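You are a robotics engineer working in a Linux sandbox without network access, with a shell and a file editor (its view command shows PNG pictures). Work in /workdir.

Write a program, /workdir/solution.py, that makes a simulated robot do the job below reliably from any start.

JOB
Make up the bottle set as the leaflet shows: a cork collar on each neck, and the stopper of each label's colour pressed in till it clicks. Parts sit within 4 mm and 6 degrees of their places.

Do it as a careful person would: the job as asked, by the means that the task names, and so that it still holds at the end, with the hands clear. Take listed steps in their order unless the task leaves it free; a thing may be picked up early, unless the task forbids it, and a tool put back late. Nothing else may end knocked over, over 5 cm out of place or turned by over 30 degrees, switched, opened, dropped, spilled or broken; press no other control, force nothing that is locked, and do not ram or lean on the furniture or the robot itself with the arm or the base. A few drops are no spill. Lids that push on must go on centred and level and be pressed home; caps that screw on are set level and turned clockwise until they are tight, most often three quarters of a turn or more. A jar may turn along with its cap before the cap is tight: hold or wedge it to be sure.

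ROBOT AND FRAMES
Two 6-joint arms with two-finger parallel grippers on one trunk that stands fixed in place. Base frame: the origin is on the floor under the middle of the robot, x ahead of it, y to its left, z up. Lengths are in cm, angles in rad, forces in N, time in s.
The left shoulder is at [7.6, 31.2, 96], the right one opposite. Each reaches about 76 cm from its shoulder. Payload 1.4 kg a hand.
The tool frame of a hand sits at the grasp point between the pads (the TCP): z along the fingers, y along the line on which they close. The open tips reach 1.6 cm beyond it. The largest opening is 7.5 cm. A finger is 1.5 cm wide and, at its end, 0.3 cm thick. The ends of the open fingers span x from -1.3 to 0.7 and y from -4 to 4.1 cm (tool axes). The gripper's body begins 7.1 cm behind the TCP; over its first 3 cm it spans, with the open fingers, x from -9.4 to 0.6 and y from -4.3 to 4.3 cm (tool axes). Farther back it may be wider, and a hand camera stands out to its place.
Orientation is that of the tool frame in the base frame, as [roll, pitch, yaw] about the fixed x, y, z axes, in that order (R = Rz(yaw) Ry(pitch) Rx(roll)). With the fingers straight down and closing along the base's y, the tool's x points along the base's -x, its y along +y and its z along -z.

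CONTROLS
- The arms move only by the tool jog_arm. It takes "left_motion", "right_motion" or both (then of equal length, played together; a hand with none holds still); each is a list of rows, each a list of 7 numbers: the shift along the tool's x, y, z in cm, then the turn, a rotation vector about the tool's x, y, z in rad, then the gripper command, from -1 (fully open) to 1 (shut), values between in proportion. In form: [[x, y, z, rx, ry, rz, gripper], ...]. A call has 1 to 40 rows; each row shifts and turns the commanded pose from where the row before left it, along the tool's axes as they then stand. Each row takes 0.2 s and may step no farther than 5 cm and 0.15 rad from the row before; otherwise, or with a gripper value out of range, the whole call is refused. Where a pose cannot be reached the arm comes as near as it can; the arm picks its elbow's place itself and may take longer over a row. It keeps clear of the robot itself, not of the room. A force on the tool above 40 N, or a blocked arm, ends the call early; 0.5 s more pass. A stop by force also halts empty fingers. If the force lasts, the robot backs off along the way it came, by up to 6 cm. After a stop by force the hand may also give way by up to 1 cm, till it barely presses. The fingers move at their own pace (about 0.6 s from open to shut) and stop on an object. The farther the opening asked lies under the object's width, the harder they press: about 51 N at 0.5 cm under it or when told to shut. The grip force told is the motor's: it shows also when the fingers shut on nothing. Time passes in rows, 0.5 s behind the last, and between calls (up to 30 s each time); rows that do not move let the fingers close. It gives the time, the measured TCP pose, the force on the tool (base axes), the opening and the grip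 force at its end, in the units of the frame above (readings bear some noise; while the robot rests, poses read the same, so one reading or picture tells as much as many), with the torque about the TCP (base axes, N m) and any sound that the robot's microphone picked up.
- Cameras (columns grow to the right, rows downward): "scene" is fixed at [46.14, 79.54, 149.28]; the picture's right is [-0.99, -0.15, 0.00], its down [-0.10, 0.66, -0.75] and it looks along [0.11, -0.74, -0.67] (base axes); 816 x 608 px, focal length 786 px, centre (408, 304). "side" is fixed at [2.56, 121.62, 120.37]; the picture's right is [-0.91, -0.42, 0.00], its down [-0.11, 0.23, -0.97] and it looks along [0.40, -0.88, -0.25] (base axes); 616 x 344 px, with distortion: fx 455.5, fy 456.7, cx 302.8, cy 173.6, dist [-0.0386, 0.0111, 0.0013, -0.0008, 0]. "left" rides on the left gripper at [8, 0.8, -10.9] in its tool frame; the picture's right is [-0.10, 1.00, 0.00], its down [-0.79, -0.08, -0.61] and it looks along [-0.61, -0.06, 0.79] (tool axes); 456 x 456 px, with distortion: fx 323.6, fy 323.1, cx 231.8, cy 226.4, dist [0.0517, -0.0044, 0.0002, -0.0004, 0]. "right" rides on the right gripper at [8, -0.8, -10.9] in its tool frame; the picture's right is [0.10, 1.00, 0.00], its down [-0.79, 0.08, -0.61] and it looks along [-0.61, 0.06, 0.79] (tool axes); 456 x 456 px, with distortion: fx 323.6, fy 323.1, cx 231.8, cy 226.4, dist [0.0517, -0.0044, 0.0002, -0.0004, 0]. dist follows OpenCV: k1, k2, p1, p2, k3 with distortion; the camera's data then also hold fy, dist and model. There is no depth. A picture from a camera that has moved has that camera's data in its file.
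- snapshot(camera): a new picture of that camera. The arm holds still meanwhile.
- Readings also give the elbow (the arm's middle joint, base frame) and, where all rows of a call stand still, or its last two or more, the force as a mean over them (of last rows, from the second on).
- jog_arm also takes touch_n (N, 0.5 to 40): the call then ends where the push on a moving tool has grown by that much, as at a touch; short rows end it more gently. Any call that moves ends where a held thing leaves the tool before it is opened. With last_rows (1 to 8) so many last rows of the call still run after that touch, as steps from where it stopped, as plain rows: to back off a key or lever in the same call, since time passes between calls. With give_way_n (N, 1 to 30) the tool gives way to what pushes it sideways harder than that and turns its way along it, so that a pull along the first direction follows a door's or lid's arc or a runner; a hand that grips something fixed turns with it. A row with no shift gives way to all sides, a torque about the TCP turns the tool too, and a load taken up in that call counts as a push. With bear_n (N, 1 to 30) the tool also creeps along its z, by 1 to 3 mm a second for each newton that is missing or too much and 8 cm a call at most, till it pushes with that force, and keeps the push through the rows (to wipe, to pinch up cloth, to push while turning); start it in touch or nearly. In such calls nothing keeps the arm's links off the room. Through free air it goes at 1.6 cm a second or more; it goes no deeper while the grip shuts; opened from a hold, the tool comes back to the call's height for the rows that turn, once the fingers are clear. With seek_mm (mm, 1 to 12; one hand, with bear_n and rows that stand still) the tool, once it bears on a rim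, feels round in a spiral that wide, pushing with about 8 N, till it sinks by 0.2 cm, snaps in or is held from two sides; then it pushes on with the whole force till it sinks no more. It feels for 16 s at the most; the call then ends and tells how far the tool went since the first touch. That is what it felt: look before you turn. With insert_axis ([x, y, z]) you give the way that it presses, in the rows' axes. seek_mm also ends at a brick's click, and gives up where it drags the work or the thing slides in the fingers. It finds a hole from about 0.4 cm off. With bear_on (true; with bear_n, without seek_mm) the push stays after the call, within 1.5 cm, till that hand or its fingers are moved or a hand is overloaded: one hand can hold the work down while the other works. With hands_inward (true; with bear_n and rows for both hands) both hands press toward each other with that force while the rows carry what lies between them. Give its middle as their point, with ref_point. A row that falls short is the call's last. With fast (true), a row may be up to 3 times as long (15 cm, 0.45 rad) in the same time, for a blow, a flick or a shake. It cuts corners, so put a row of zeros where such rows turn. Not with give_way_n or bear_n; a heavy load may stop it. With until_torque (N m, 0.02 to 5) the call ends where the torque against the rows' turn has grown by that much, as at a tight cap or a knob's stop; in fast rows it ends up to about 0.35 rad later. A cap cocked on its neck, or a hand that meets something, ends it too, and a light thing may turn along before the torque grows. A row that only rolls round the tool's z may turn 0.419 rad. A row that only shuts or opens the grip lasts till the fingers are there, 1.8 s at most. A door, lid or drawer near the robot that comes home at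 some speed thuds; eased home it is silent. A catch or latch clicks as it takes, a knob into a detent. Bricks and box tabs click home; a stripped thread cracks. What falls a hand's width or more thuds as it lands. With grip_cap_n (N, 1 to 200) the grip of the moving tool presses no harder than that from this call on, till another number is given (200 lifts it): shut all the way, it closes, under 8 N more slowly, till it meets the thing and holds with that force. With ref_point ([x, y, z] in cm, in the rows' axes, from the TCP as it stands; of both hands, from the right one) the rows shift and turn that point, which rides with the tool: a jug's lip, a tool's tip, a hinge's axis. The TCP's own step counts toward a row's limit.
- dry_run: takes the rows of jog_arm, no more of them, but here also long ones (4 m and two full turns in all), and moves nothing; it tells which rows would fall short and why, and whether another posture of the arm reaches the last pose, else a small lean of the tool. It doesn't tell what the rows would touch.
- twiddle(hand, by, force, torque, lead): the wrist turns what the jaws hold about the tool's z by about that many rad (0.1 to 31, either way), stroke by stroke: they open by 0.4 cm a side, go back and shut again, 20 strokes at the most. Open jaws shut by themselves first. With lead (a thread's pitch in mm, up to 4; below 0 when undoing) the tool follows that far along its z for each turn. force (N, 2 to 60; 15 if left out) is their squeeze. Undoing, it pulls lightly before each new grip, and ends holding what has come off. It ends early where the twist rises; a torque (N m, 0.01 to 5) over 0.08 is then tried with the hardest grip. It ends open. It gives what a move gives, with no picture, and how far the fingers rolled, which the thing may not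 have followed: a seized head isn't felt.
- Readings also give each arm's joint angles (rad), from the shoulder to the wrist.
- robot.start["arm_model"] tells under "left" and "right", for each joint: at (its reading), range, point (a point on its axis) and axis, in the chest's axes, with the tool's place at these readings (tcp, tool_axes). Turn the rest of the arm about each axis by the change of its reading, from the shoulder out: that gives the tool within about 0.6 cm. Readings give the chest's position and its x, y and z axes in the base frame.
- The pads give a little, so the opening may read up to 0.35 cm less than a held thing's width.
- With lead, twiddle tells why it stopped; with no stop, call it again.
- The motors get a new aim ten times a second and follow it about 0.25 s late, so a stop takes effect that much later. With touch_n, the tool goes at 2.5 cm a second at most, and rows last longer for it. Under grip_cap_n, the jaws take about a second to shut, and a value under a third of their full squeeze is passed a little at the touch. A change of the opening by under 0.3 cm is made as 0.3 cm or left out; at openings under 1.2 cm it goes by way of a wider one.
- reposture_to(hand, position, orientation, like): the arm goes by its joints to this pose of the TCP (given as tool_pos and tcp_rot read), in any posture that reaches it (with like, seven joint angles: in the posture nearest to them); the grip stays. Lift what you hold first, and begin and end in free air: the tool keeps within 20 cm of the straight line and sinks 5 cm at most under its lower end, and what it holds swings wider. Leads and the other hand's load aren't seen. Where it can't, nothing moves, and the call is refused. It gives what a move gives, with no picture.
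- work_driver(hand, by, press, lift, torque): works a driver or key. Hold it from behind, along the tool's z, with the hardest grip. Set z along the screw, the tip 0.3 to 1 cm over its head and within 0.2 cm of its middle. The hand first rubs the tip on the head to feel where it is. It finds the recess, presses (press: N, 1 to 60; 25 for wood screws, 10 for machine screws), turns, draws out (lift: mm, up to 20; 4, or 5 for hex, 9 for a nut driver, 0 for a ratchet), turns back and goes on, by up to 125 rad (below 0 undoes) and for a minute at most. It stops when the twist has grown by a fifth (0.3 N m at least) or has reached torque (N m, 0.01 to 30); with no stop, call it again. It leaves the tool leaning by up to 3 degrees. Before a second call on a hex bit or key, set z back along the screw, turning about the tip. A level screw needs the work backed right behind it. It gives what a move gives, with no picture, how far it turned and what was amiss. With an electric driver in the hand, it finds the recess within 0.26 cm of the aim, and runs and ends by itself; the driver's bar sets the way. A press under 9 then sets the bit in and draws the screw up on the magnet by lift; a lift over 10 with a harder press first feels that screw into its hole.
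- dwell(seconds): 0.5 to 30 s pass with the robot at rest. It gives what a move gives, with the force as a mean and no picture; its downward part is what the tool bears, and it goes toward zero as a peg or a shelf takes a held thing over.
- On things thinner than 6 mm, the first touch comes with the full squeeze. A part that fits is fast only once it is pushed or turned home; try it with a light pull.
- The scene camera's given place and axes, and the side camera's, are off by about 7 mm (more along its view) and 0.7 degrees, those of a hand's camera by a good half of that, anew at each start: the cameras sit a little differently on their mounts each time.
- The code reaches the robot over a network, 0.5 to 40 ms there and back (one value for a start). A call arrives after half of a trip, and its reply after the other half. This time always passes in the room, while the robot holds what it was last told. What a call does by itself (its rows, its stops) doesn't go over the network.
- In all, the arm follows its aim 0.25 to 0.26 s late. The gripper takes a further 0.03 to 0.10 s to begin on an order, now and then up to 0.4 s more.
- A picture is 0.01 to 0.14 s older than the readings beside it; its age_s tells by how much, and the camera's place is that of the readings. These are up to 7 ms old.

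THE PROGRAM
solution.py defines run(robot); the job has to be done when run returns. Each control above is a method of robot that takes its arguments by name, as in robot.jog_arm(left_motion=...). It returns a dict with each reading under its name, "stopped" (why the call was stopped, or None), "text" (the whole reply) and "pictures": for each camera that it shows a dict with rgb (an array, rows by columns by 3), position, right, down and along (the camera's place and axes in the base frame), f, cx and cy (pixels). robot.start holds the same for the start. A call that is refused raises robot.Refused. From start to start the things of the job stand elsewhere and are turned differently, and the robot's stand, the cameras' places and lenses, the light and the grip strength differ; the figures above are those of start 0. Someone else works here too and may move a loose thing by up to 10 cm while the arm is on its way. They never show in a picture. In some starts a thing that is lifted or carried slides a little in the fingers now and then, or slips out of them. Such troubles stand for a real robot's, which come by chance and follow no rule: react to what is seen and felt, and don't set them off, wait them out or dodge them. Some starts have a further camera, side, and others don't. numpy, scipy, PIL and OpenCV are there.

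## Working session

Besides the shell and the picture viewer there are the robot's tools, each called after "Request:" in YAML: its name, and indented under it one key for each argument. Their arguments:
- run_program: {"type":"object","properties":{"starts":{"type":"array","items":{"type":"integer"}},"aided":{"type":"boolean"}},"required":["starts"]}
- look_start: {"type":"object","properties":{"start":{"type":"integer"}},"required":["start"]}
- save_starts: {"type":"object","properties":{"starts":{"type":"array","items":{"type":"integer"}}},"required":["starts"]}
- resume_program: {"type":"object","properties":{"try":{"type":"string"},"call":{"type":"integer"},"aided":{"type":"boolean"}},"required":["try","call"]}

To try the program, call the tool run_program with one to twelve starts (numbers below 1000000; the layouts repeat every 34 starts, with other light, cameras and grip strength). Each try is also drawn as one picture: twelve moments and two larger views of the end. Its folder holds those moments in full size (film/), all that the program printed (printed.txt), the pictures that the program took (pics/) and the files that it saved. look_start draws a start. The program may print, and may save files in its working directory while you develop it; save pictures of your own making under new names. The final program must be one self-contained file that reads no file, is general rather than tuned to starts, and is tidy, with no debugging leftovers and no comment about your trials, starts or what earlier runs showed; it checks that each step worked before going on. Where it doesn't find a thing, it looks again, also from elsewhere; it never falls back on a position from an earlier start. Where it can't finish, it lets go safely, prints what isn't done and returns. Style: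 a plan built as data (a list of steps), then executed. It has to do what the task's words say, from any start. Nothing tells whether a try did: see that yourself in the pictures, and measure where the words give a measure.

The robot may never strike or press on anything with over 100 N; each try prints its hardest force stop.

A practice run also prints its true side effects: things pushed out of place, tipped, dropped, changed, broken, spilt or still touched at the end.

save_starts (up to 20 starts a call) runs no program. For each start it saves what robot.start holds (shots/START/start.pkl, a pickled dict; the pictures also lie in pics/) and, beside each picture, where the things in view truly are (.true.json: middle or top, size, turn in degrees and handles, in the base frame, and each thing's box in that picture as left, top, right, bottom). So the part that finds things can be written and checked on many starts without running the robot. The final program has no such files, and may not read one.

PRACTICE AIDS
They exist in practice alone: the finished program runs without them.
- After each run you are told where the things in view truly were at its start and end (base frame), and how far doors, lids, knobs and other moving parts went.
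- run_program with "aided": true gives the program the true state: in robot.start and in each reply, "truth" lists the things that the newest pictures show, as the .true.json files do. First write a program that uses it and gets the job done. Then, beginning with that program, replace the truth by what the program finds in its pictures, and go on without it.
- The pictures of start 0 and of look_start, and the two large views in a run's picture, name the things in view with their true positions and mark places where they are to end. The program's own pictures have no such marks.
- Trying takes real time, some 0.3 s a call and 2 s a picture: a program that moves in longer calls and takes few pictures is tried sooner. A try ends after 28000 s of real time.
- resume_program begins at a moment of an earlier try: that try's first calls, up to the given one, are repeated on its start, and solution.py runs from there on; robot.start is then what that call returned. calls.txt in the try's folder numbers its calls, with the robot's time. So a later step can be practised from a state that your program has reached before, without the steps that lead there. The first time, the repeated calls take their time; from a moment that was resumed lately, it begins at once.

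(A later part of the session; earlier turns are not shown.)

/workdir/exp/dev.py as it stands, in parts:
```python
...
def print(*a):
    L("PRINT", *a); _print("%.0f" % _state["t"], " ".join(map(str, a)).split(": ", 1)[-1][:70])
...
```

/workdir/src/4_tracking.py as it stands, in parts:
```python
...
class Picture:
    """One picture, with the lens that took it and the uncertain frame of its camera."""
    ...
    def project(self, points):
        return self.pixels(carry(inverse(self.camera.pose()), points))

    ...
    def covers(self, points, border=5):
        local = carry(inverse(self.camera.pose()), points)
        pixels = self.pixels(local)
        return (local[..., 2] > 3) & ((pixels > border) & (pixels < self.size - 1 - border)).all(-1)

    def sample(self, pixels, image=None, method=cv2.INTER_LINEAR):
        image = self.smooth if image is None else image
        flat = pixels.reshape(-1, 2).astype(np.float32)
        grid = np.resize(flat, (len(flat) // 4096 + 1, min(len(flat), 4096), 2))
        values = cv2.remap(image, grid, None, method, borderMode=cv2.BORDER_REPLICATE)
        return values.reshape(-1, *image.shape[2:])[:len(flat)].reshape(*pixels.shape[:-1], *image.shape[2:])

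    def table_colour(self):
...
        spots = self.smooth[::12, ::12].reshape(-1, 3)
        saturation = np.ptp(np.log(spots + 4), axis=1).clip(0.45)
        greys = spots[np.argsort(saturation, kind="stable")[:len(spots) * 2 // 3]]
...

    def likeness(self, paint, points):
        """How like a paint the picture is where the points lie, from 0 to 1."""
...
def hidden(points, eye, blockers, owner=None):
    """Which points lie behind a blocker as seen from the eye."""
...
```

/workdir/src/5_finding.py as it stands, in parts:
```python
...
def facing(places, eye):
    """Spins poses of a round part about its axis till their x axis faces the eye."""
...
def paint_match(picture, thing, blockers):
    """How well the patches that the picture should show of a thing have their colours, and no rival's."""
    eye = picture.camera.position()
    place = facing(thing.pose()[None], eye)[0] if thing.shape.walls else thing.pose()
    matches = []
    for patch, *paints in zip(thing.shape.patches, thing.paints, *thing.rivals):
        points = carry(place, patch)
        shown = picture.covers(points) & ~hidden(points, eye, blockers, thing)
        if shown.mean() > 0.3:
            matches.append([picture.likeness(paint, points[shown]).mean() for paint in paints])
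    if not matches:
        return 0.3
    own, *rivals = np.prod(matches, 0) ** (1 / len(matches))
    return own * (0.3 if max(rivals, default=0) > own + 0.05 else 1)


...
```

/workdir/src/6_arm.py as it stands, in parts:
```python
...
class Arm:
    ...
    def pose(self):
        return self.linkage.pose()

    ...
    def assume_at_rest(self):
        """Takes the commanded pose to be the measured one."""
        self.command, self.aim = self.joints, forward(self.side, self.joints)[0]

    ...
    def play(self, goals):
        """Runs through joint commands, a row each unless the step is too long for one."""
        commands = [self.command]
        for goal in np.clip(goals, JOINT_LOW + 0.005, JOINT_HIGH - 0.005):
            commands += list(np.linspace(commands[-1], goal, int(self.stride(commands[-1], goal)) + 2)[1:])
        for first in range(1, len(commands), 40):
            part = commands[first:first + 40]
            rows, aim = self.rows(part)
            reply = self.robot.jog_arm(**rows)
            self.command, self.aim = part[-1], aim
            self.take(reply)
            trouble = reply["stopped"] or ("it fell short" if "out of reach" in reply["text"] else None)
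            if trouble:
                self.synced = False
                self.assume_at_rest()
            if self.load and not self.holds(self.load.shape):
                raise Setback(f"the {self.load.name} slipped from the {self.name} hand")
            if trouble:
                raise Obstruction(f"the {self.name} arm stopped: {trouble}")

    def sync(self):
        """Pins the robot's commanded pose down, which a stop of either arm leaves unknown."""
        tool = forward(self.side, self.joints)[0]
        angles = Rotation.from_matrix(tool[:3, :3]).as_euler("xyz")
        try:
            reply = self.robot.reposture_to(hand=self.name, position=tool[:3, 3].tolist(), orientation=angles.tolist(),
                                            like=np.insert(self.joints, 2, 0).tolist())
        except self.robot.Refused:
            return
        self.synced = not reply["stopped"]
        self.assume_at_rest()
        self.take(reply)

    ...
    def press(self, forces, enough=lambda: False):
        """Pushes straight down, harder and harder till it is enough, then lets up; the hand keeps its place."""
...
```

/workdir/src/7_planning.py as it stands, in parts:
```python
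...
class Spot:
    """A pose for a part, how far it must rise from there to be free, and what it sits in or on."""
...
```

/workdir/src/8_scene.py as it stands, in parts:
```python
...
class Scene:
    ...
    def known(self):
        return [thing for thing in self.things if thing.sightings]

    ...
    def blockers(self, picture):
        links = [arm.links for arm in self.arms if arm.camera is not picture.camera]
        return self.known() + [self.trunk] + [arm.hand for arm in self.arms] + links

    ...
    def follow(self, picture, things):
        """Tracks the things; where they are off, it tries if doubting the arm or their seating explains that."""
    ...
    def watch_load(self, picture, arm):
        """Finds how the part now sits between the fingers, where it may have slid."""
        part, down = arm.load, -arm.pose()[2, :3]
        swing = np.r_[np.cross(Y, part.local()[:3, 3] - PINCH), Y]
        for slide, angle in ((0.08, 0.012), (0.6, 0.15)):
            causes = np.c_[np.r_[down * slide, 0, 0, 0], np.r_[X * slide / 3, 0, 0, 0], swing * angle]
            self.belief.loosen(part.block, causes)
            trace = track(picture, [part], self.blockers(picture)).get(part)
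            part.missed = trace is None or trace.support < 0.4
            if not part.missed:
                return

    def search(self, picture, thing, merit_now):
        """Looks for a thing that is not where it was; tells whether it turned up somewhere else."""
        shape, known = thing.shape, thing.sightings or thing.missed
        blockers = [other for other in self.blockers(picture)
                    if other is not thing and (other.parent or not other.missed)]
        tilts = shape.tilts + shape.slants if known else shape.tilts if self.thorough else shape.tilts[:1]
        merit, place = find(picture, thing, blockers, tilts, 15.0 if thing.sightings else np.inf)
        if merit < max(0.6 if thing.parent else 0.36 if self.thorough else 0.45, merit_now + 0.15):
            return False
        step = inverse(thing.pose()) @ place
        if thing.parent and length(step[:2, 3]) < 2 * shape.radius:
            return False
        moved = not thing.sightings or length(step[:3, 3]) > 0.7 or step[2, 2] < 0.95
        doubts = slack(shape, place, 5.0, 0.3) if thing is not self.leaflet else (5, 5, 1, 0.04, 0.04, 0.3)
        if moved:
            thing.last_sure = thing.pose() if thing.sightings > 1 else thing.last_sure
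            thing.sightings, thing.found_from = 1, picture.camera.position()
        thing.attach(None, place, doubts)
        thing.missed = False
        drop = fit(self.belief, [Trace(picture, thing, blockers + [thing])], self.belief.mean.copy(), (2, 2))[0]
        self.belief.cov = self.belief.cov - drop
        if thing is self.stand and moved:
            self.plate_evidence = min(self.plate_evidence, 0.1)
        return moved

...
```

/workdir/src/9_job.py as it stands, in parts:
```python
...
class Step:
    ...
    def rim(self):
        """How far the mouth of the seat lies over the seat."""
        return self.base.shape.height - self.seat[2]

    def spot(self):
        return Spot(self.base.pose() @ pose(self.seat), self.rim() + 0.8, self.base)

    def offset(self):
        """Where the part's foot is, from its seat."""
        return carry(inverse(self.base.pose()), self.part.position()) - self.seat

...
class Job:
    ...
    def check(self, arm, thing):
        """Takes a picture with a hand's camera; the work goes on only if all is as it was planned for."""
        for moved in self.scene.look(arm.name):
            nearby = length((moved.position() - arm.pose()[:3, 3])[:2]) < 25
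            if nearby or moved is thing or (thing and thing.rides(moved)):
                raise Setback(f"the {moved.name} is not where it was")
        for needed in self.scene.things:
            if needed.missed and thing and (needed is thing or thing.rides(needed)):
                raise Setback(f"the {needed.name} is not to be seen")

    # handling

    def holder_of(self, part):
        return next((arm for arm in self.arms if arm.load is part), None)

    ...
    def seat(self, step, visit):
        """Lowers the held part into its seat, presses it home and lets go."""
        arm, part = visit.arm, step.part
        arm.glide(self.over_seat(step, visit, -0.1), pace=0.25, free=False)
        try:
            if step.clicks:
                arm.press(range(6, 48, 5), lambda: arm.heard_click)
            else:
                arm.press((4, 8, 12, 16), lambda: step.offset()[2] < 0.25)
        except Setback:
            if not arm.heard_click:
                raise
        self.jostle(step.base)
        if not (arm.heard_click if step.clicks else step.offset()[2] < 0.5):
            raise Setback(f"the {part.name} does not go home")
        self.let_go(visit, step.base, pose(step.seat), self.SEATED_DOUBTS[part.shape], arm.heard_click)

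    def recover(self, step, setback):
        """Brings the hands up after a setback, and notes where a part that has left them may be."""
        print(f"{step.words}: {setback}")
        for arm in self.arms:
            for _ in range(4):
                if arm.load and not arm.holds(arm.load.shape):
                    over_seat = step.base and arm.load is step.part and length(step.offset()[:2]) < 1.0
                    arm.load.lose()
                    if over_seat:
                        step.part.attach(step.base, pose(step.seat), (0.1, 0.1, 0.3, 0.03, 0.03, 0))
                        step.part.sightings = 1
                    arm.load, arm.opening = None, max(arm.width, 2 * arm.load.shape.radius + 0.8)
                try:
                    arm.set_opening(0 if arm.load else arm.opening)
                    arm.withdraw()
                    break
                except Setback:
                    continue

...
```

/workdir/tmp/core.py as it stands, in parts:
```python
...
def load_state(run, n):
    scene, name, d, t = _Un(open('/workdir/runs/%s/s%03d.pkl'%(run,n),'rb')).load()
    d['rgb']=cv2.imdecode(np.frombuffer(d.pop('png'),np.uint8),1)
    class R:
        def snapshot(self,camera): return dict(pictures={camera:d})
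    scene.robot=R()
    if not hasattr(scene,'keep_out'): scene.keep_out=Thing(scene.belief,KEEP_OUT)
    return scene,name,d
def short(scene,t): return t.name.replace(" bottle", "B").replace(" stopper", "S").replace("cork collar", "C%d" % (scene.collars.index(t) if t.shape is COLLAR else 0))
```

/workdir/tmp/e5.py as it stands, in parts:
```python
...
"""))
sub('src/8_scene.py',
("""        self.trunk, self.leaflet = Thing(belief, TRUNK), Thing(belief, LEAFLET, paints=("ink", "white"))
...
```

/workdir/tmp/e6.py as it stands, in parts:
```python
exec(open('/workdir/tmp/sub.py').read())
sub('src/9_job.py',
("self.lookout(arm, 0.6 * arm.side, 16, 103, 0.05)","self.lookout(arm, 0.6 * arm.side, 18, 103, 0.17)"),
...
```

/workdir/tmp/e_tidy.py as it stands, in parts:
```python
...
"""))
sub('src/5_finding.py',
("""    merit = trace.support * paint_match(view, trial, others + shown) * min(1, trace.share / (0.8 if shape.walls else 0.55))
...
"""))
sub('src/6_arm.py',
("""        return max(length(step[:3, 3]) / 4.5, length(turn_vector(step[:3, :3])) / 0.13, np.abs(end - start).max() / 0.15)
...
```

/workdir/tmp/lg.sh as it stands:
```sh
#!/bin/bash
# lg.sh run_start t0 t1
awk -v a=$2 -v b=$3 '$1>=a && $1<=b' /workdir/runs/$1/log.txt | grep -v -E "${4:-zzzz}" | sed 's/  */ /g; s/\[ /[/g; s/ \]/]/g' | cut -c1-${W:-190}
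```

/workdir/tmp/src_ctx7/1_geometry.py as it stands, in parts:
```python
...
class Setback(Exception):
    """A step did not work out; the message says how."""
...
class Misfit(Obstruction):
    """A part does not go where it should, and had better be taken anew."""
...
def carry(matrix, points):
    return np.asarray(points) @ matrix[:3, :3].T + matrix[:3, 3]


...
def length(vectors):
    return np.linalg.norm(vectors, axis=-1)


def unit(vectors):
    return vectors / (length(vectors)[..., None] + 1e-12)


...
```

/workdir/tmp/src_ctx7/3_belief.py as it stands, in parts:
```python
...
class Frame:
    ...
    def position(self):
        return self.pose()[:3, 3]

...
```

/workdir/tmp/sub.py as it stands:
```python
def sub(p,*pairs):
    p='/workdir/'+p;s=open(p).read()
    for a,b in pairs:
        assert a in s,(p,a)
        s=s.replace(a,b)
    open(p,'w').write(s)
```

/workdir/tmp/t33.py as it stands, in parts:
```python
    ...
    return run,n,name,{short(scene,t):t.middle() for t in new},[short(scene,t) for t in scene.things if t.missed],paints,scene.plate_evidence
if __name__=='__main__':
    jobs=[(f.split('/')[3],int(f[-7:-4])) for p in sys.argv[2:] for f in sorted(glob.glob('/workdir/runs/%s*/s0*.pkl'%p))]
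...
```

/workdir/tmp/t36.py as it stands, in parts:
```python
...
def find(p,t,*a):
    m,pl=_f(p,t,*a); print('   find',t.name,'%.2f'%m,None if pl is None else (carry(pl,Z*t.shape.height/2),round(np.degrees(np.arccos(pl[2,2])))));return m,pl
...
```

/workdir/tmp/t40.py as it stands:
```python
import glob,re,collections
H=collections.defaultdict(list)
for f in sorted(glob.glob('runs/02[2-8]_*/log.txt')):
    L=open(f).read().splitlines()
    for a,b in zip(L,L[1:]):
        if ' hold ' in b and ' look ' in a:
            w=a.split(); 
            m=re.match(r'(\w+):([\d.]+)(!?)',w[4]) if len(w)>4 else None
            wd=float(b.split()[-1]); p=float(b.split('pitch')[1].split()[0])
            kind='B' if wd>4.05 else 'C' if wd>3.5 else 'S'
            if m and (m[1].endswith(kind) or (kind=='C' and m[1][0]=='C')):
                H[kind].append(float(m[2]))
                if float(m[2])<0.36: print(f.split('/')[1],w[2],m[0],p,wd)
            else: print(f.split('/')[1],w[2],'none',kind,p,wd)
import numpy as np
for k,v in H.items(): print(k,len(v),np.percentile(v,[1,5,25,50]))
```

View /workdir/tmp/a.png

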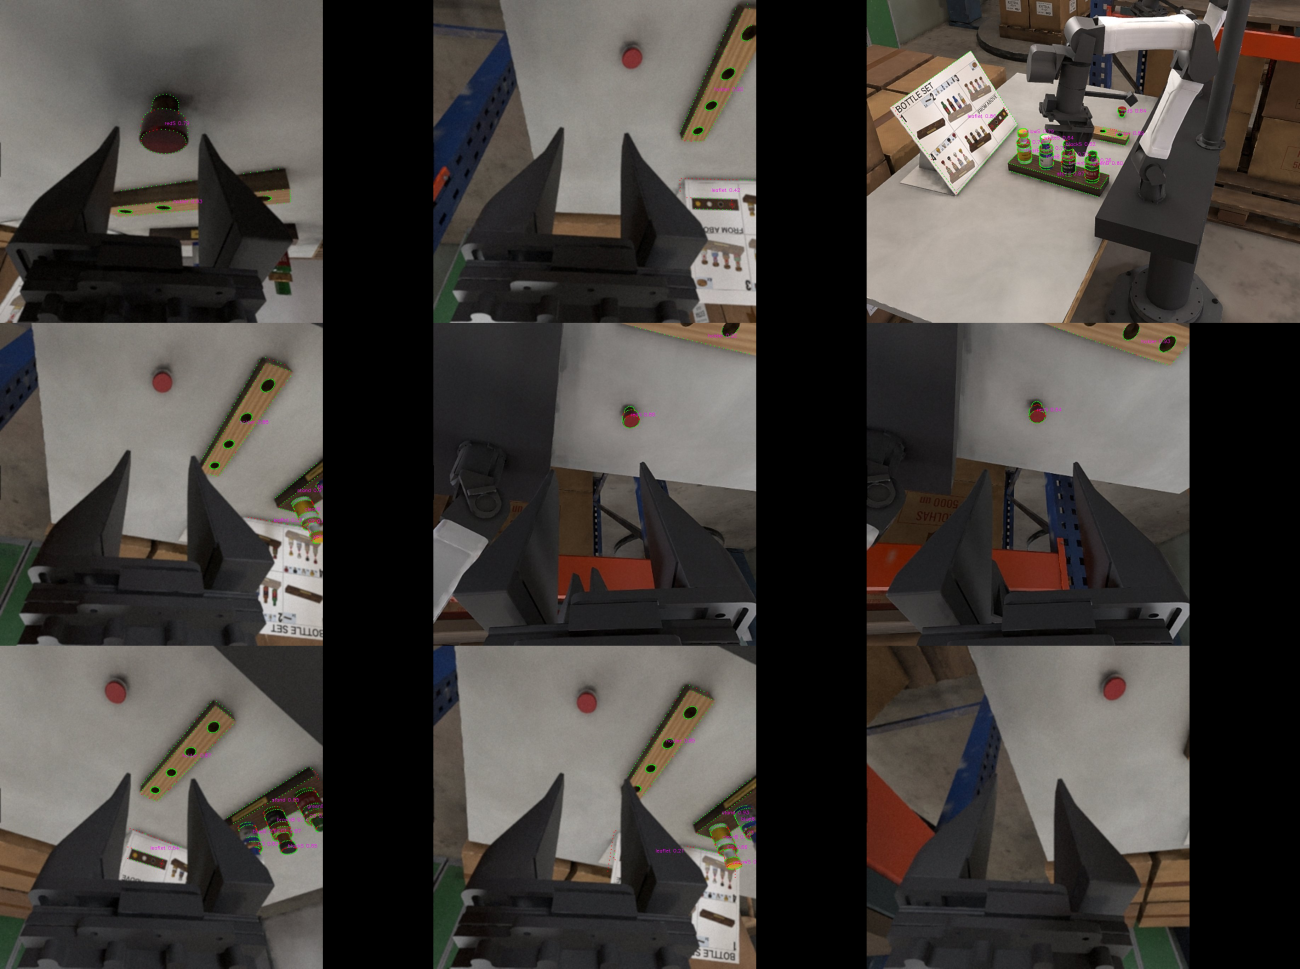

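```bash
cd /workdir; sed -n '1,/^class Trace/p' src/4_tracking.py; cat tmp/col.py | head -50
```

```text
# ------------------------------------------------------------------ pictures

PAINTS = {  # ranges of log(red / green), log(blue / green) and log(brightness), all against the table's colour
    "red": ((0.3, 1.6), (-0.15, 0.15), (-1.6, 0.2)),
    "black": ((-0.03, 0.1), (-0.1, 0.05), (-2.3, -0.9)),
    "white": ((-0.05, 0.06), (-0.08, 0.05), (-0.7, 0.6)),
    "yellow": ((0.05, 0.3), (-2.2, -0.6), (-1.3, 0.3)),
    "green": ((-0.7, -0.1), (-0.7, -0.08), (-1.7, -0.7)),
    "brown": ((0.16, 0.7), (-0.7, -0.06), (-1.8, -0.9)),
    "blue": ((-0.35, 0.02), (0.2, 1.0), (-1.7, -0.6)),
    "clear": ((-0.1, 0.02), (-0.1, 0.02), (-0.9, 0.1)),
    "cork": ((0.12, 0.33), (-0.46, -0.16), (-1.7, -0.1)),
    "dark wood": ((0.08, 0.32), (-0.3, -0.05), (-1.0, -0.3)),
    "pale wood": ((0.1, 0.25), (-0.38, -0.12), (-0.35, 0.05)),
    "hollow": ((0.15, 0.45), (-0.5, -0.08), (-2.8, -1.0)),
    "ink": ((0.08, 0.45), (-0.45, -0.04), (-2.4, -0.7)),
    "table": ((-0.04, 0.06), (-0.07, 0.05), (-0.9, 0.4)),
    "brass": ((0.1, 0.22), (-0.8, -0.36), (-1.2, 0.1)),
}
WORK_AREA = ((12.0, 84.0), (-70.0, 70.0))


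def table_grid(spacing):
    xs, ys = np.meshgrid(*(np.arange(low, high, spacing) for low, high in WORK_AREA))
    return np.c_[xs.ravel(), ys.ravel(), np.full(xs.size, TABLE_HEIGHT)]


class Picture:
    """One picture, with the lens that took it and the uncertain frame of its camera."""

    def __init__(self, data, camera):
        self.camera, self.rgb = camera, np.asarray(data["rgb"])
        self.size = np.array(self.rgb.shape[1::-1])
        self.focal = np.array([data["f"], data.get("fy", data["f"])])
        self.centre = np.array([data["cx"], data["cy"]]) - 0.5
        self.distortion = data.get("dist", (0.0, 0.0))[:2]
        self.smooth = cv2.GaussianBlur(self.rgb.astype(np.float32), (0, 0), 0.6)
        self.ridges, self.tints, self.likenesses = None, None, {}

    def pixels(self, local):
        """Projects points that are given in the camera's frame."""
        flat = local[..., :2] / np.maximum(local[..., 2:], 0.5)
        square = np.minimum((flat ** 2).sum(-1, keepdims=True), 2)
        return flat * (1 + square * (self.distortion[0] + square * self.distortion[1])) * self.focal + self.centre

    def project(self, points):
        return self.pixels(carry(inverse(self.camera.pose()), points))

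    def slopes(self, points):
        """Pixels of the points, and how they change as the points shift."""
        pixels = self.project(points + np.vstack([np.zeros(3), 1e-3 * np.eye(3)])[:, None])
        return pixels[0], np.moveaxis(pixels[1:] - pixels[0], 0, -1) / 1e-3

    def covers(self, points, border=5):
        local = carry(inverse(self.camera.pose()), points)
        pixels = self.pixels(local)
        return (local[..., 2] > 3) & ((pixels > border) & (pixels < self.size - 1 - border)).all(-1)

    def sample(self, pixels, image=None, method=cv2.INTER_LINEAR):
        image = self.smooth if image is None else image
        flat = pixels.reshape(-1, 2).astype(np.float32)
        grid = np.resize(flat, (len(flat) // 4096 + 1, min(len(flat), 4096), 2))
        values = cv2.remap(image, grid, None, method, borderMode=cv2.BORDER_REPLICATE)
        return values.reshape(-1, *image.shape[2:])[:len(flat)].reshape(*pixels.shape[:-1], *image.shape[2:])

    def table_colour(self):
        """The colour of the lit table, from the greyer and brighter spots of the picture."""
        spots = self.smooth[::12, ::12].reshape(-1, 3)
        saturation = np.ptp(np.log(spots + 4), axis=1).clip(0.45)
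        greys = spots[np.argsort(saturation, kind="stable")[:len(spots) * 2 // 3]]
        return np.median(greys[greys.sum(1) >= np.quantile(greys.sum(1), 0.7)], 0).clip(1)

    def likeness(self, paint, points):
        """How like a paint the picture is where the points lie, from 0 to 1."""
        if self.tints is None:
            red, green, blue = np.moveaxis(self.smooth / self.table_colour() + 0.05, 2, 0)
            self.tints = np.log(np.dstack([red / green, blue / green, (red + green + blue) / 3]))
        if paint not in self.likenesses:
            low, high = np.transpose(PAINTS[paint])
            beyond = (self.tints - self.tints.clip(low, high)) / (0.05, 0.06, 0.2)
            self.likenesses[paint] = np.exp(-0.5 * (beyond ** 2).sum(2)).astype(np.float32)
        return self.sample(self.project(points), self.likenesses[paint])

    def nearest_edges(self, pixels, along, radius):
        """Offset and contrast of the likeliest edge across each piece of outline."""
        steps = np.arange(-radius - 1, radius + 1.01, 0.5)
        across = pixels[:, None] + (along[:, ::-1] * (-1, 1))[:, None] * steps[:, None]
        strips = [self.sample(across + k * along[:, None], method=cv2.INTER_CUBIC) for k in (-1.2, 0, 1.2)]
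        profile = sum(strips) / 3
        slope = length(profile[:, 2:] - profile[:, :-2])
        skewed = length(strips[2] - strips[0])[:, 1:-1] / 2.4
        contrast = np.maximum(slope - 1.5 * skewed, 0) / (profile[:, 1:-1].mean(2) + 25)
        peaks = (slope[:, 1:-1] >= slope[:, 2:]) & (slope[:, 1:-1] > slope[:, :-2])
        merit = peaks * np.sqrt(contrast[:, 1:-1]) * np.exp(-0.5 * (steps[2:-2] / (0.7 * radius)) ** 2)
        rows, best = np.arange(len(pixels)), merit.argmax(1) + 1
        before, peak, after = (slope[rows, best + k] for k in (-1, 0, 1))
        seen = merit.max(1) > 0
        offset = steps[best + 1] + 0.25 * (before - after) / np.minimum(before - 2 * peak + after, -1e-6)
        return np.where(seen, offset, 0), contrast[rows, best] * seen

    def edge_maps(self):
        """For each of eight directions, how much more of an edge runs near each pixel than in its surroundings."""
        tone = np.log(self.smooth + 25)
        dx, dy = cv2.Sobel(tone, cv2.CV_32F, 1, 0) / 8, cv2.Sobel(tone, cv2.CV_32F, 0, 1) / 8
        xx, xy, yy = (cv2.GaussianBlur((a * b).sum(2), (0, 0), 0.8) for a, b in ((dx, dx), (dx, dy), (dy, dy)))
        angles = (np.arange(8) * np.pi / 8).astype(np.float32)
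        slopes = [np.sqrt(np.abs(xx * sine * sine - 2 * xy * sine * cosine + yy * cosine * cosine))
                  for sine, cosine in zip(np.sin(angles), np.cos(angles))]
        maps = np.zeros((8, *xx.shape), np.float32)
        for k in range(8):
            edge = np.maximum(slopes[k] - 1.5 * slopes[k - 4], 0)
            edge /= edge + 0.06
            maps[k] = cv2.GaussianBlur(cv2.dilate(edge, np.ones((3, 3))), (0, 0), 1.0) - cv2.blur(edge, (21, 21))
        return maps

    def edge_scores(self, pixels, along):
        """How well an edge of the right direction runs within a pixel or two of each place."""
        if self.ridges is None:
            self.ridges = self.edge_maps()
        direction = np.rint(np.arctan2(along[..., 1], along[..., 0]) * 8 / np.pi).astype(int) % 8
        spot = np.rint(pixels).astype(int).clip(0, self.size - 1)
        return self.ridges[direction, spot[..., 1], spot[..., 0]]


def hidden(points, eye, blockers, owner=None):
    """Which points lie behind a blocker as seen from the eye."""
    covered = np.zeros(len(points), bool)
    for blocker in blockers:
        back = inverse(blocker.pose())
        covered |= blocker.shape.hides(carry(back, points), carry(back, eye), 0.0 if blocker is owner else 0.2)
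    return covered


class Trace:
from core import *
D=pickle.load(open('set.pkl','rb'));S={};crops={}
def white(p):
    g=np.stack(np.meshgrid(np.arange(25,70,1.),np.arange(-50,55,1.),[74.]),-1).reshape(-1,3);c=p.sample(p.project(g[p.covers(g)]));l=np.log(c+4)
    c=c[np.ptp(l,axis=1)<.45];c=c[c.sum(1)>np.percentile(c.sum(1),50)];return np.median(c,0)
def feat(c,w): l=np.log((c/w+.05)/1.05);return np.c_[l[:,0]-l[:,1],l[:,2]-l[:,1],np.log((c/w).mean(1)+.05)]
W=[]
for e in D:
    b=Belief();p=Picture(e['pic'],Frame(b,None,e['pose']));w=white(p);W.append(w);T=[];eye=e['pose'][:3,3]
    for t in allt[e['start']]:
        sh=shape_of(t['name']) or LEAFLET;th=Thing(b,sh,t['name'].split()[0]);th.attach(None,true_pose(t)@pose((0,-9.65*(sh is LEAFLET),0)),np.zeros(6));th.t=t;T.append(th)
    bl=list(T)
    if e['hand']: h=Thing(b,gripper(e['hand'][1]));h.attach(None,e['hand'][0],np.zeros(6));bl.append(h)
    for th in T:
        if th.t['tilt'] and th.shape is not LEAFLET: continue
        d=eye-th.position();a=np.arctan2(d[1],d[0])
        def side(r,zs): return np.array([[r*np.cos(a+f),r*np.sin(a+f),z] for f in(-.8,-.4,0,.4,.8) for z in zs])+th.position()
        def loc(x): return carry(th.pose(),x)
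        if th.shape is BOTTLE: Q={'label':side(2.12,(3.6,4.8,6)),'neck':side(1.25,(8.6,9.5,10.4)),'base':side(2.1,(.9,1.6,2.3))}
        elif th.shape is STOPPER: Q={'side':side(1.56,(2.3,2.7,3.)),'top':loc(ring(.8,3.4,count=8)[0]),'shank':side(.94,(.4,.7))}
        elif th.shape is COLLAR: Q={'side':side(2.05,(.4,.9)),'top':loc(ring(1.7,1.3,count=12)[0])}
        elif th.shape is STAND: Q={'top':loc([(x,y,3.01) for x in np.linspace(-14,14,9) for y in(-3,3)]),'hole':loc([(x+dx,dy,3.01) for x in HOLES for dx in(-1,1) for dy in(-1,1)]),'plate':loc([(x,-3.85,z) for x in np.linspace(-4,4,9) for z in(1.2,1.8)]),'back':loc([(x,3.85,z) for x in np.linspace(-4,4,9) for z in(1.2,1.8)])}
        elif th.shape is HOLDER: Q={'top':loc([(x,y,2.41) for x in np.linspace(-11,11,9) for y in(-1.7,1.7)])}
        else: continue
        for k,q in Q.items():
            ok=p.covers(q)&~hidden(q,eye,[x for x in bl if x is not th])&~th.shape.hides(carry(inverse(th.pose()),q),carry(inverse(th.pose()),eye))
            if ok.mean()>.7: S.setdefault((th.name,k),[]).append(np.r_[np.median(feat(p.sample(p.project(q[ok])),w),0),{'scene':0,'side':1}.get(e['cam'],2)])
np.set_printoptions(precision=2)
print('white',np.percentile(W,[2,50,98],axis=0).ravel())
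for k,v in sorted(S.items()):
    v=np.array(v);print('%-16s %-6s'%k,'%3d'%len(v),' | '.join(' '.join('%5.2f'%x for x in np.percentile(v[:,j],[3,20,50,80,97])) for j in range(3)))
```

```bash
cd /workdir; sed -n '/^BOTTLE\b/,$p' src/2_shapes.py | head -60; grep -n "def patch" -A8 src/2_shapes.py | head -30
```

```text
BOTTLE = Shape("bottle", [Tube(2.05, 0, 7.75), Tube(1.2, 7.75, 11.15)],
               [ring(2.09, 0.29), ring(2.12, 3.0), ring(2.1, 6.56), ring(1.265, 11.18)],
               [(2.09, 0.5, 2.8), (2.115, 3.2, 6.4), (2.065, 6.8, 7.4), (1.25, 8.4, 11.0)],
               [front(2.12, 3.6, 4.8, 6.0), front(1.25, 8.6, 9.5, 10.4)],
               (0.0, np.pi / 2), (0.3, 0.6, 0.85, 1.1, 1.35, 1.8, 2.05), radius=2.1, height=11.2)
COLLAR = Shape("collar", [Tube(2.02, 0.1, 1.22, bore=1.4)],
               [ring(2.05, 0.12), ring(2.04, 1.24), ring(1.37, 1.24), ring(1.4, 0.07)], [(2.05, 0.2, 1.1)],
               [np.vstack([ring(1.7, 1.3, count=8)[0], front(2.05, 0.7)])],
               (0.0, np.pi / 2), (0.35, 0.75, 1.15), radius=2.05, height=1.3)
STOPPER = Shape("stopper", [Tube(0.9, 0.1, 2.0), Tube(1.47, 2.0, 3.35)],
                [ring(0.925, 0.17, count=24), ring(1.5, 1.88), ring(1.45, 3.4)],
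                [(0.94, 0.3, 1.75), (1.555, 2.15, 3.15)],
                [np.vstack([ring(0.9, 3.4, count=4)[0], front(1.56, 2.4, 3.0)]), front(0.94, 0.4, 0.8)],
                (0.0, 1.24, np.pi / 2, np.pi), (0.4, 0.8, 1.9, 2.3, 2.7), radius=1.56, height=3.4)
```

```bash
cd /workdir/tmp; cat > t41.py <<'E'
from core import *
def patches(pic,t,bl):
    eye=pic.camera.position(); place=facing(t.pose()[None],eye)[0]; out=[]
    for patch,paint in zip(t.shape.patches,t.paints):
        pts=carry(place,patch); sh=pic.covers(pts)&~hidden(pts,eye,bl,t)
        l=pic.likeness(paint,pts); ti=pic.sample(pic.project(pts),pic.tints)
        out.append((paint,sh,l,ti))
    return out
if __name__=='__main__':
  run=sys.argv[1]
  for n in sys.argv[3:]:
    scene,name,d=load_state(run,int(n)); pic=Picture(d,scene.cameras[name])
    t=[x for x in scene.things if short(scene,x)==sys.argv[2]][0]
    tr=scene.follow(pic,[x for x in scene.known() if x is not scene.leaflet]).get(t)
    print(n,name,tr and (tr.support,tr.share,tr.end_on),'table',pic.table_colour(),'paint',paint_match(pic,t,scene.blockers(pic)))
    for paint,sh,l,ti in patches(pic,t,scene.blockers(pic)):
        print(paint,'shown',sh.astype(int),'like',l.round(1)); print(ti[sh].round(2).T)
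E
export OMP_NUM_THREADS=1 OPENBLAS_NUM_THREADS=1; python3 t41.py 028_start97 redS 160 163 162
```

```text
160 right (np.float64(0.5963900936126457), np.float64(1.0), np.False_) table [146.697 143.305 137.476] paint 0.12785421
red shown [1 1 1 1 1 1 1 1 1 1] like [1.  1.  1.  1.  0.  0.7 0.  1.  0.  0.5]
[[ 0.8   0.8   0.83  0.79  0.11  0.33  0.08  0.45  0.09  0.28]
 [ 0.    0.02  0.03  0.02 -0.02 -0.03 -0.03 -0.03  0.01 -0.02]
 [-0.6  -0.59 -0.63 -0.6  -0.49 -0.73 -0.84 -1.16 -0.57 -0.85]]
cork shown [1 0 1 1 1 0] like [0.  0.  0.  0.1 0.  0. ]
[[ 0.08  0.06  0.08  0.04]
 [-0.01 -0.01 -0.02  0.02]
 [-0.59 -0.8  -0.83 -0.69]]
163 right (np.float64(0.6134459011369645), np.float64(1.0), np.False_) table [147.201 144.384 138.653] paint 0.109373346
red shown [1 1 1 1 1 1 1 1 1 1] like [1.  1.  1.  1.  0.  0.9 0.  0.9 0.  0.9]
[[ 0.73  0.75  0.73  0.75  0.12  0.39  0.1   0.35  0.09  0.38]
 [ 0.01  0.01  0.02  0.01 -0.01 -0.03  0.    0.01  0.   -0.01]
 [-0.57 -0.59 -0.6  -0.61 -0.55 -0.75 -0.74 -1.11 -0.56 -0.84]]
cork shown [1 0 1 1 1 0] like [0. 0. 0. 0. 0. 0.]
[[ 0.08  0.05  0.09  0.03]
 [-0.02  0.    0.    0.01]
 [-0.58 -0.77 -0.71 -0.68]]
162 left (np.float64(0.6429456406722817), np.float64(1.0), np.False_) table [141.007 138.314 135.525] paint 0.8409451
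red shown [1 1 1 1 1 1 1 1 1 1] like [1.  1.  1.  1.  0.8 1.  1.  1.  0.1 1. ]
[[ 1.    1.05  0.99  1.02  0.3   0.57  0.45  0.68  0.15  0.52]
 [ 0.03  0.07  0.02  0.05  0.01  0.01 -0.03  0.02 -0.02  0.02]
 [-0.71 -0.75 -0.72 -0.73 -0.69 -0.89 -1.35 -1.25 -0.73 -0.99]]
cork shown [1 1 1 1 1 1] like [0.7 0.9 0.8 1.  0.6 0.8]
[[ 0.09  0.19  0.12  0.19  0.14  0.19]
 [-0.16 -0.15 -0.15 -0.23 -0.11 -0.12]
 [-1.1  -1.14 -1.47 -1.49 -1.43 -1.43]]
```

```bash
cd /workdir; sed -n '1,/^class Shape/p' src/2_shapes.py | sed -n '1,200p' | grep -n "def hides" -A16 | head -60; sed -n '/^class Shape/,/^def ring/p' src/2_shapes.py | head -70; grep -n "^import\|^from" src/1_geometry.py; cat tmp/sub.py
```

```text
class Shape:
    """What a thing fills, the edges that it shows, its patches of one colour, and the tilts that it can rest at.

    Walls are the flanks of its round parts; slants are tilts that it keeps only where something props it.
    """
    name: str
    solids: list
    edges: list = field(default_factory=list)
    walls: list = field(default_factory=list)
    patches: list = field(default_factory=list)
    tilts: tuple = (0.0,)
    slants: tuple = ()
    radius: float = 0.0
    height: float = 0.0

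    def outline(self, eye):
        pieces = list(self.edges)
        for (radius, low, high), sign in itertools.product(self.walls, (1, -1)):
            angle = np.arctan2(eye[1], eye[0]) + sign * np.arccos(radius / max(radius, np.hypot(*eye[:2])))
            flank = radius * np.array([np.cos(angle), np.sin(angle), 0])
            pieces.append(line(flank + Z * low, flank + Z * high, 0.3))
        return tuple(np.vstack(part) for part in zip(*pieces))

    def hides(self, points, eye, grow=0.0):
        rays = eye - points + 1e-9
        return np.max([solid.depth(points, rays, grow) for solid in self.solids], 0) * length(rays) > 0.15

    def distance(self, points):
        return np.min([solid.distance(points) for solid in self.solids], 0)

    def apart(self, places, place):
        """How far the ends of the axis lie in some poses from where they lie in one."""
        ends = np.array([[0, 0, 0, 1], [0, 0, self.height, 1]]).T
        return np.linalg.norm((places - place) @ ends, axis=-2).max(-1)

    def needs_prop(self, place, tolerance=0.02):
        return min(abs(np.arccos(np.clip(place[2, 2], -1, 1)) - tilt) for tilt in self.tilts) > tolerance

    def resting(self, tilt, heading, place=(0.0, 0.0)):
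        """The pose on the table, tilted toward a heading, with the middle over a place."""
        rotation = turn(Z * heading) @ turn(Y * tilt)
        middle = rotation @ Z * self.height / 2
        lowest = (self.outline(Y * 100)[0] @ rotation[2]).min() if tilt else 0.0
        return pose((place[0] - middle[0], place[1] - middle[1], TABLE_HEIGHT - lowest), rotation)


def board(name, size, holes, hole_radius):
    """A block with a row of holes along its x axis."""
    x, y, top = size[0] / 2, size[1] / 2, size[2]
    edges = [ring(hole_radius, top, centre) for centre in holes]
    for sign, z in itertools.product((1, -1), (0.05, top)):
        edges += [line((0.3 - x, sign * y, z), (x - 0.3, sign * y, z)),
                  line((sign * x, 0.3 - y, z), (sign * x, y - 0.3, z))]
    between = np.r_[holes, holes[-1] - holes[0] + holes[1]] - (holes[1] - holes[0]) / 2
    patches = [np.array([(u, v, top) for u in between.clip(1 - x, x - 1) for v in (0.9 - y, 0, y - 0.9)]),
               np.array([(u, v, top) for u in holes for v in (-0.3 * hole_radius, 0.3 * hole_radius)]),
               np.array([(u, v, 0) for u in holes for v in (-y - 3, y + 3)] + [(-x - 3, 0, 0), (x + 3, 0, 0)])]
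    return Shape(name, [Hull(itertools.product((-x, x), (-y, y), (0, top)))], edges, [], patches,
                 radius=np.hypot(x, y), height=top)


def leaflet():
    """The leaning board, known by its outline and its dark drawings of the stand; the origin is mid front foot."""
    def face(*spots):
        return np.array([(across, 0.495 * up - 0.03, 0.869 * up) for across, up in spots])

    frames = ((-21, 21, 0.1, 30.5), (7.55, 19.85, 5.35, 8.3))
    edges = [line(a, b, 1.0) for left, right, low, high in frames
             for a, b in itertools.pairwise(face((left, low), (right, low), (right, high), (left, high), (left, low)))]
    drawings = face(*itertools.product((10.6, 13.6, 16.6), (6, 7.6)), (-4.5, 6.3), (3, 5.2), (5, 5))
7:import copy
8:import itertools
9:from dataclasses import dataclass, field, replace
11:import cv2
12:import numpy as np
13:from scipy.linalg import block_diag
14:from scipy.spatial import ConvexHull
15:from scipy.spatial.transform import Rotation
def sub(p,*pairs):
    p='/workdir/'+p;s=open(p).read()
    for a,b in pairs:
        assert a in s,(p,a)
        s=s.replace(a,b)
    open(p,'w').write(s)
```

```bash
cd /workdir; rm -rf tmp/src_ctx8; cp -r src tmp/src_ctx8; sed -i "s/kind='B' if wd>4.05/kind='B' if wd>4.05 or (m and m[1]=='clearB' and wd>3.98)/" tmp/t40.py; python3 tmp/t40.py | grep -v start94 | tail -12
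cat > /tmp/e.py <<'E'
exec(open('/workdir/tmp/sub.py').read())
sub('src/6_arm.py',
("""                self.synced = False
                self.assume_at_rest()
            if self.load""","""                self.synced = False
                self.assume_at_rest()
                self.sync()
            if self.load"""),
("""which a stop of either arm leaves unknown.""","""which a stop of either arm leaves unknown; any push ends."""),
)
sub('src/5_finding.py',
("""        shown = picture.covers(points) & ~hidden(points, eye, blockers, thing)
        if shown.mean() > 0.3:""","""        shown = picture.covers(points) & ~hidden(points + 0.6 * unit(eye - points), eye, blockers)
        if shown.mean() > 0.3:"""),
("should show of a thing have","shows clearly of a thing have"))
E
python3 /tmp/e.py; cat tmp/mkres.sh; grep -n -E " (67[2-9]|68[0-9]|69[0-4])\.[0-9] s" runs/028_start94/calls.txt
```

```text
028_start97 46 none C 58.1 4.02
028_start97 47 none C 58.1 4.02
028_start97 48 none C 58.0 4.02
028_start97 66 none C 9.5 4.03
028_start97 67 none C 9.6 4.03
028_start97 68 none C 9.6 4.03
028_start98 38 none C 46.8 4.01
028_start98 39 none C 46.6 4.01
028_start98 40 none C 46.9 4.01
C 621 [0.434 0.5   0.63  0.72 ]
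B 439 [0.58 0.65 0.76 0.82]
S 635 [0.0434 0.527  0.68   0.77  ]
#!/bin/bash
# mkres.sh run_start look camera : builds solution.py that resumes with the scene as it was before that look
cd /workdir; printf '\n_CAMERA = "%s"\n_SCENE = "%s"\n' $3 $(base64 -w0 runs/$1/s$(printf %03d $2).pkl) > tmp/scene_blob.py; ./build.sh exp/dev.py tmp/scene_blob.py exp/resume.py
474:474 672.7 s jog_arm
475:475 672.7 s snapshot
476:476 672.9 s dry_run
477:477 673.7 s reposture_to
478:478 677.3 s jog_arm
479:479 677.3 s snapshot
480:480 679.4 s jog_arm
481:481 679.5 s snapshot
482:482 681.4 s jog_arm
483:483 683.0 s jog_arm
484:484 684.9 s jog_arm
485:485 686.6 s jog_arm
486:486 688.2 s jog_arm
487:487 689.5 s jog_arm
488:488 690.9 s jog_arm
489:489 692.2 s jog_arm
490:490 693.4 s jog_arm
491:491 694.5 s jog_arm
```

```bash
cd /workdir; for f in runs/02[0-8]_*/log.txt; do grep -B1 " hold " $f | awk -v f=$(basename $(dirname $f)) '$2=="look"{split($5,a,":"); if (a[2]+0<0.42) print f,$3,$5}'; done | grep -v 028_start94 | tr '\n' '|'; echo; cat exp/resume.py
```

```text
021_start34 9 C3:0.17!|022_start0 8 C2:0.39!|022_start0 10 C2:0.03!|022_start27 15 yellowS:0.09!|022_start27 16 yellowS:0.07!|022_start27 17 yellowS:0.15!|022_start27 284 C0:0.41|022_start30 29 |022_start61 14 yellowS:0.13!|022_start61 15 yellowS:0.10!|022_start61 16 yellowS:0.09!|022_start95 14 yellowS:0.07!|022_start95 15 yellowS:0.06!|022_start95 16 yellowS:0.05!|022_start95 47 C3:0.41|024_start27 15 yellowS:0.07!|024_start27 16 yellowS:0.05!|024_start27 17 yellowS:0.10!|024_start27 48 C0:0.41|028_start71 47 greenB:0.41|

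# ---- practice: go on from a recorded scene
class _Un(_pickle.Unpickler):
    def find_class(self, module, name): return globals()[name] if name in globals() and isinstance(globals()[name], type) and not module.startswith(("numpy", "scipy")) else super().find_class(module, name)
    def persistent_load(self, k): return None if k == "None" else globals()[k]
def _resumed(self, robot):
    scene = _Un(_io.BytesIO(__import__("base64").b64decode(_SCENE))).load()[0]
    scene.robot = robot
    if not hasattr(scene, 'keep_out'): scene.keep_out = Thing(scene.belief, KEEP_OUT)
    for arm in scene.arms:
        arm.robot, arm.synced = robot, False
        arm.take(robot.dwell(seconds=0.5))
    self.scene, self.arms, self.belief, self.failed, self.barred = scene, scene.arms, scene.belief, [], []
    _state["job"] = self
Job.__init__, Job.survey = _resumed, lambda self: self.scene.look(_CAMERA)
```

```bash
cd /workdir; cat > /tmp/e.py <<'E'
exec(open('/workdir/tmp/sub.py').read())
sub('src/8_scene.py',
("""            part.missed = trace is None or trace.support < 0.4
            if not part.missed:
                return
""","""            support = trace.support if trace else 0.0
            if support > 0.4:
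                break
        part.missed = support < 0.3
"""),
("""        merit, place = find(picture, thing, blockers, tilts, 15.0 if thing.sightings else np.inf)
""","""        anywhere = not thing.sightings or (self.thorough and thing.parent)
        merit, place = find(picture, thing, blockers, tilts, np.inf if anywhere else 15.0)
"""))
sub('src/9_job.py',
('''    def spot(self):
        return Spot(self.base.pose()''','''    def pushes(self):
        """The forces, one after another, with which the part is pressed home."""
        return range(6, 48, 5) if self.clicks else (4, 8, 12, 16)

    def spot(self):
        return Spot(self.base.pose()'''),
("""                raise Setback(f"the {needed.name} is not to be seen")
""","""                raise Setback(f"the {needed.name} is not to be seen")
        if thing and arm.load and arm.load.missed:
            raise Misfit(f"the {arm.load.name} has turned in the fingers")
"""),
("""            if step.clicks:
                arm.press(range(6, 48, 5), lambda: arm.heard_click)
            else:
                arm.press((4, 8, 12, 16), lambda: step.offset()[2] < 0.25)
""","""            arm.press(step.pushes(), lambda: arm.heard_click or step.offset()[2] < (-1.8 if step.clicks else 0.25))
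"""),
("""        print(f"{step.words}: {setback}")
        for arm in self.arms:
""","""        print(f"{step.words}: {setback}")
        if step.base and self.holder_of(step.part) and length(step.offset()) < step.rim():
            step.base.missed = True
        for arm in self.arms:
"""),
)
E
python3 /tmp/e.py; tmp/mkres.sh 028_start94 100 left
```

```text
2171 solution.py
```

Request:
resume_program:
  try: "028_start94"
  call: 478
  aided: true

```text
start 94: the program ran to its end; ended at 711 s after 29 calls; force stops 0; side effects: none; picture: runs/030_start94/film.png
truly, at the start (base frame, cm): bottle stand middle [43.0, 20.0, 75.5], turned -90.0 degrees; green trial bottle middle [32.9, 32.1, 79.6], turned 77.0 degrees; cork neck collar middle [33.0, -13.3, 74.6], turned -97.0 degrees; brown trial bottle middle [31.6, 21.7, 79.6], turned 8.0 degrees; cork neck collar middle [44.8, -11.4, 74.6], turned -53.0 degrees; blue trial bottle middle [59.6, 21.2, 79.6], turned 72.0 degrees; cork neck collar middle [33.0, 6.9, 74.6], turned 71.0 degrees; clear trial bottle middle [31.5, 42.4, 79.6], turned 107.0 degrees; cork neck collar middle [53.9, 5.8, 74.6], turned -60.0 degrees; red trial stopper middle [47.1, -23.5, 75.7], turned 92.0 degrees; black trial stopper middle [25.6, 13.9, 75.7], turned -67.0 degrees; yellow trial stopper middle [39.9, -19.8, 75.7], turned -49.0 degrees; stopper holder middle [40.0, -3.5, 75.2], turned -90.0 degrees; leaflet middle [74.4, 15.4, 87.3], turned -92.0 degrees
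truly, at the end (base frame, cm): bottle stand middle [42.9, 20.0, 75.5], turned -90.0 degrees; green trial bottle middle [43.0, 31.4, 80.4], turned 71.0 degrees; cork neck collar middle [42.8, 8.7, 83.2], turned -77.0 degrees; brown trial bottle middle [42.9, 23.9, 80.4], turned 28.0 degrees; cork neck collar middle [42.9, 16.1, 83.2], turned -24.0 degrees; blue trial bottle middle [42.8, 16.2, 80.4], turned 82.0 degrees; cork neck collar middle [43.1, 31.6, 83.2], turned 161.0 degrees; clear trial bottle middle [42.8, 8.6, 80.4], turned 45.0 degrees; cork neck collar middle [42.9, 23.8, 83.2], turned -86.0 degrees; red trial stopper middle [43.0, 31.4, 85.8], turned 142.0 degrees; black trial stopper middle [42.9, 23.9, 85.8], turned 11.0 degrees; white trial stopper middle [42.8, 16.2, 85.8], turned -84.0 degrees; yellow trial stopper middle [42.8, 8.6, 85.8], turned -32.0 degrees
end t=711 looks=5 cpu=2
```

```bash
cd /workdir; ls runs | tail -3; W=170 tmp/lg.sh 030_start94 670 720; diff -r src tmp/src_ctx8 | grep -c '^[<>]'
```

```text
028_start98
029_start91
030_start94
 679.3 look 1 left redS:0.71 greenB:0.68 blackS:0.84 C0:0.75 C2:0.77 
 679.3 hold [-0.28 -0.01 0.83] pitch 51.1 w 3.08
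 679.3 VISIT press the red stopper into the green bottle left held pitch 51 cost 0.2 drop 0.0 open 5.3 ahead 0.1 lean 0 at [42.89 31.27 84.11] q [-0.08 -0.06 2.58 -0.31 1
 681.6 look 2 left redS:0.65 greenB:0.75 brownB:0.78 blackS:0.86 C0:0.79 C2:0.79 
 681.6 hold [-0.29 -0.01 0.85] pitch 51.0 w 3.04
 683.6 glide err [-0.12 0.11 -0.03] 0.3deg F [0.2 2.2 3.1] off [-0.1 -0.12 2.67]
 683.6 look 3 left redS:0.67 greenB:0.65 blackS:0.85 C0:0.71 C2:0.69 
 683.6 hold [-0.29 -0.01 0.87] pitch 51.2 w 3.04
 687.0 line_up off [0.04 0.24 2.88] F [-0.8 1.2 -1.9] c-q [8 -2 -3 0 2 1] w 3.08
 687.0 miss [-0.04 -0.06]
 689.0 sink off [0.11 -0.35 0.7] F [-2.8 0.2 1.2] c-q [3 14 -5 5 -1 0] w 3.04
 690.7 glide err [0.15 0.02 0.18] 0.4deg F [0.7 0.3 3.] off [-0.03 0.17 0.09]
 692.0 lean_to off [-0.06 0.13 -0.03] F [-1.8 -0.8 8.3] c-q [2 31 33 47 8 -5] w 3.04
 693.5 lean_to off [-0.06 0.16 -0.14] F [-1.5 0. 11.1] c-q [3 51 42 123 13 -4] w 3.04
 694.8 lean_to off [-0.02 0.11 -0.35] F [-2.8 1.8 15.2] c-q [2 68 61 186 14 -4] w 3.04
 696.1 lean_to off [-0.05 -0.25 -0.96] F [-2.4 0.7 17.8] c-q [1 79 76 250 14 -3] w 3.01
 697.3 TEXT t: 697.3 | left hand out of reach, approached as far as the arm can: row 3 (row 3: the arm would meet the robot's body; short by 0.9 cm and 0.035 rad) | left 
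 697.3 left ['heard: snap'] None
 699.5 lean_to off F [-0.8 -0.6 0.6] c-q [2 -1 -3 3 3 2] w 3.04
 700.8 set_opening off F [-0.1 -0.5 -0.6] c-q [2 -1 -2 2 4 2] arg 5.32 w 5.32
 702.9 glide err [-0.02 -0.23 -0.14] 0.5deg F [0.1 -1.7 -4.3]
 702.9 look 4 left redS:0.77 blackS:0.91 C0:0.65 C2:0.70 
 707.4 look 5 left stand:0.95 holder:0.94 greenB:0.71 brownB:0.79 blueB:0.78 clearB:0.84 redS:0.76 blackS:0.68 whiteS:0.73 C0:0.70 C2:0.71 C3:0.81 
 711.3 END [('left', array([0.01, -0. , 0. , 0.04, 0.05, 0.02]), array([0.49, 0.27, 1.76, 2.11, 2.25, 1.08])), ('right', array([0.01, 0. , 0.01, 0.03, 0.03, -0.08]), arra
30
```

```bash
cd /workdir; cat > tmp/t42.py <<'E'
import glob,collections,re
H=collections.Counter();per=collections.defaultdict(list)
for f in sorted(glob.glob('runs/02[1-8]_*/log.txt')):
    n=0;p=None
    for l in open(f):
        if 'VISIT' in l: p=re.search(r'pitch (-?\d+)',l)[1]
        if 'glide err' in l: n=0
        if ' lean_to ' in l: n+=1
        if 'heard: snap' in l and 'TEXT' not in l: H[6+5*n]+=1; per[f.split('/')[1]].append((6+5*n,int(p)))
print(sorted(H.items()))
for k,v in per.items():
    if max(x for x,_ in v)>=31: print(k,v)
E
python3 tmp/t42.py
```

```text
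[(11, 26), (16, 83), (21, 74), (26, 24)]
```

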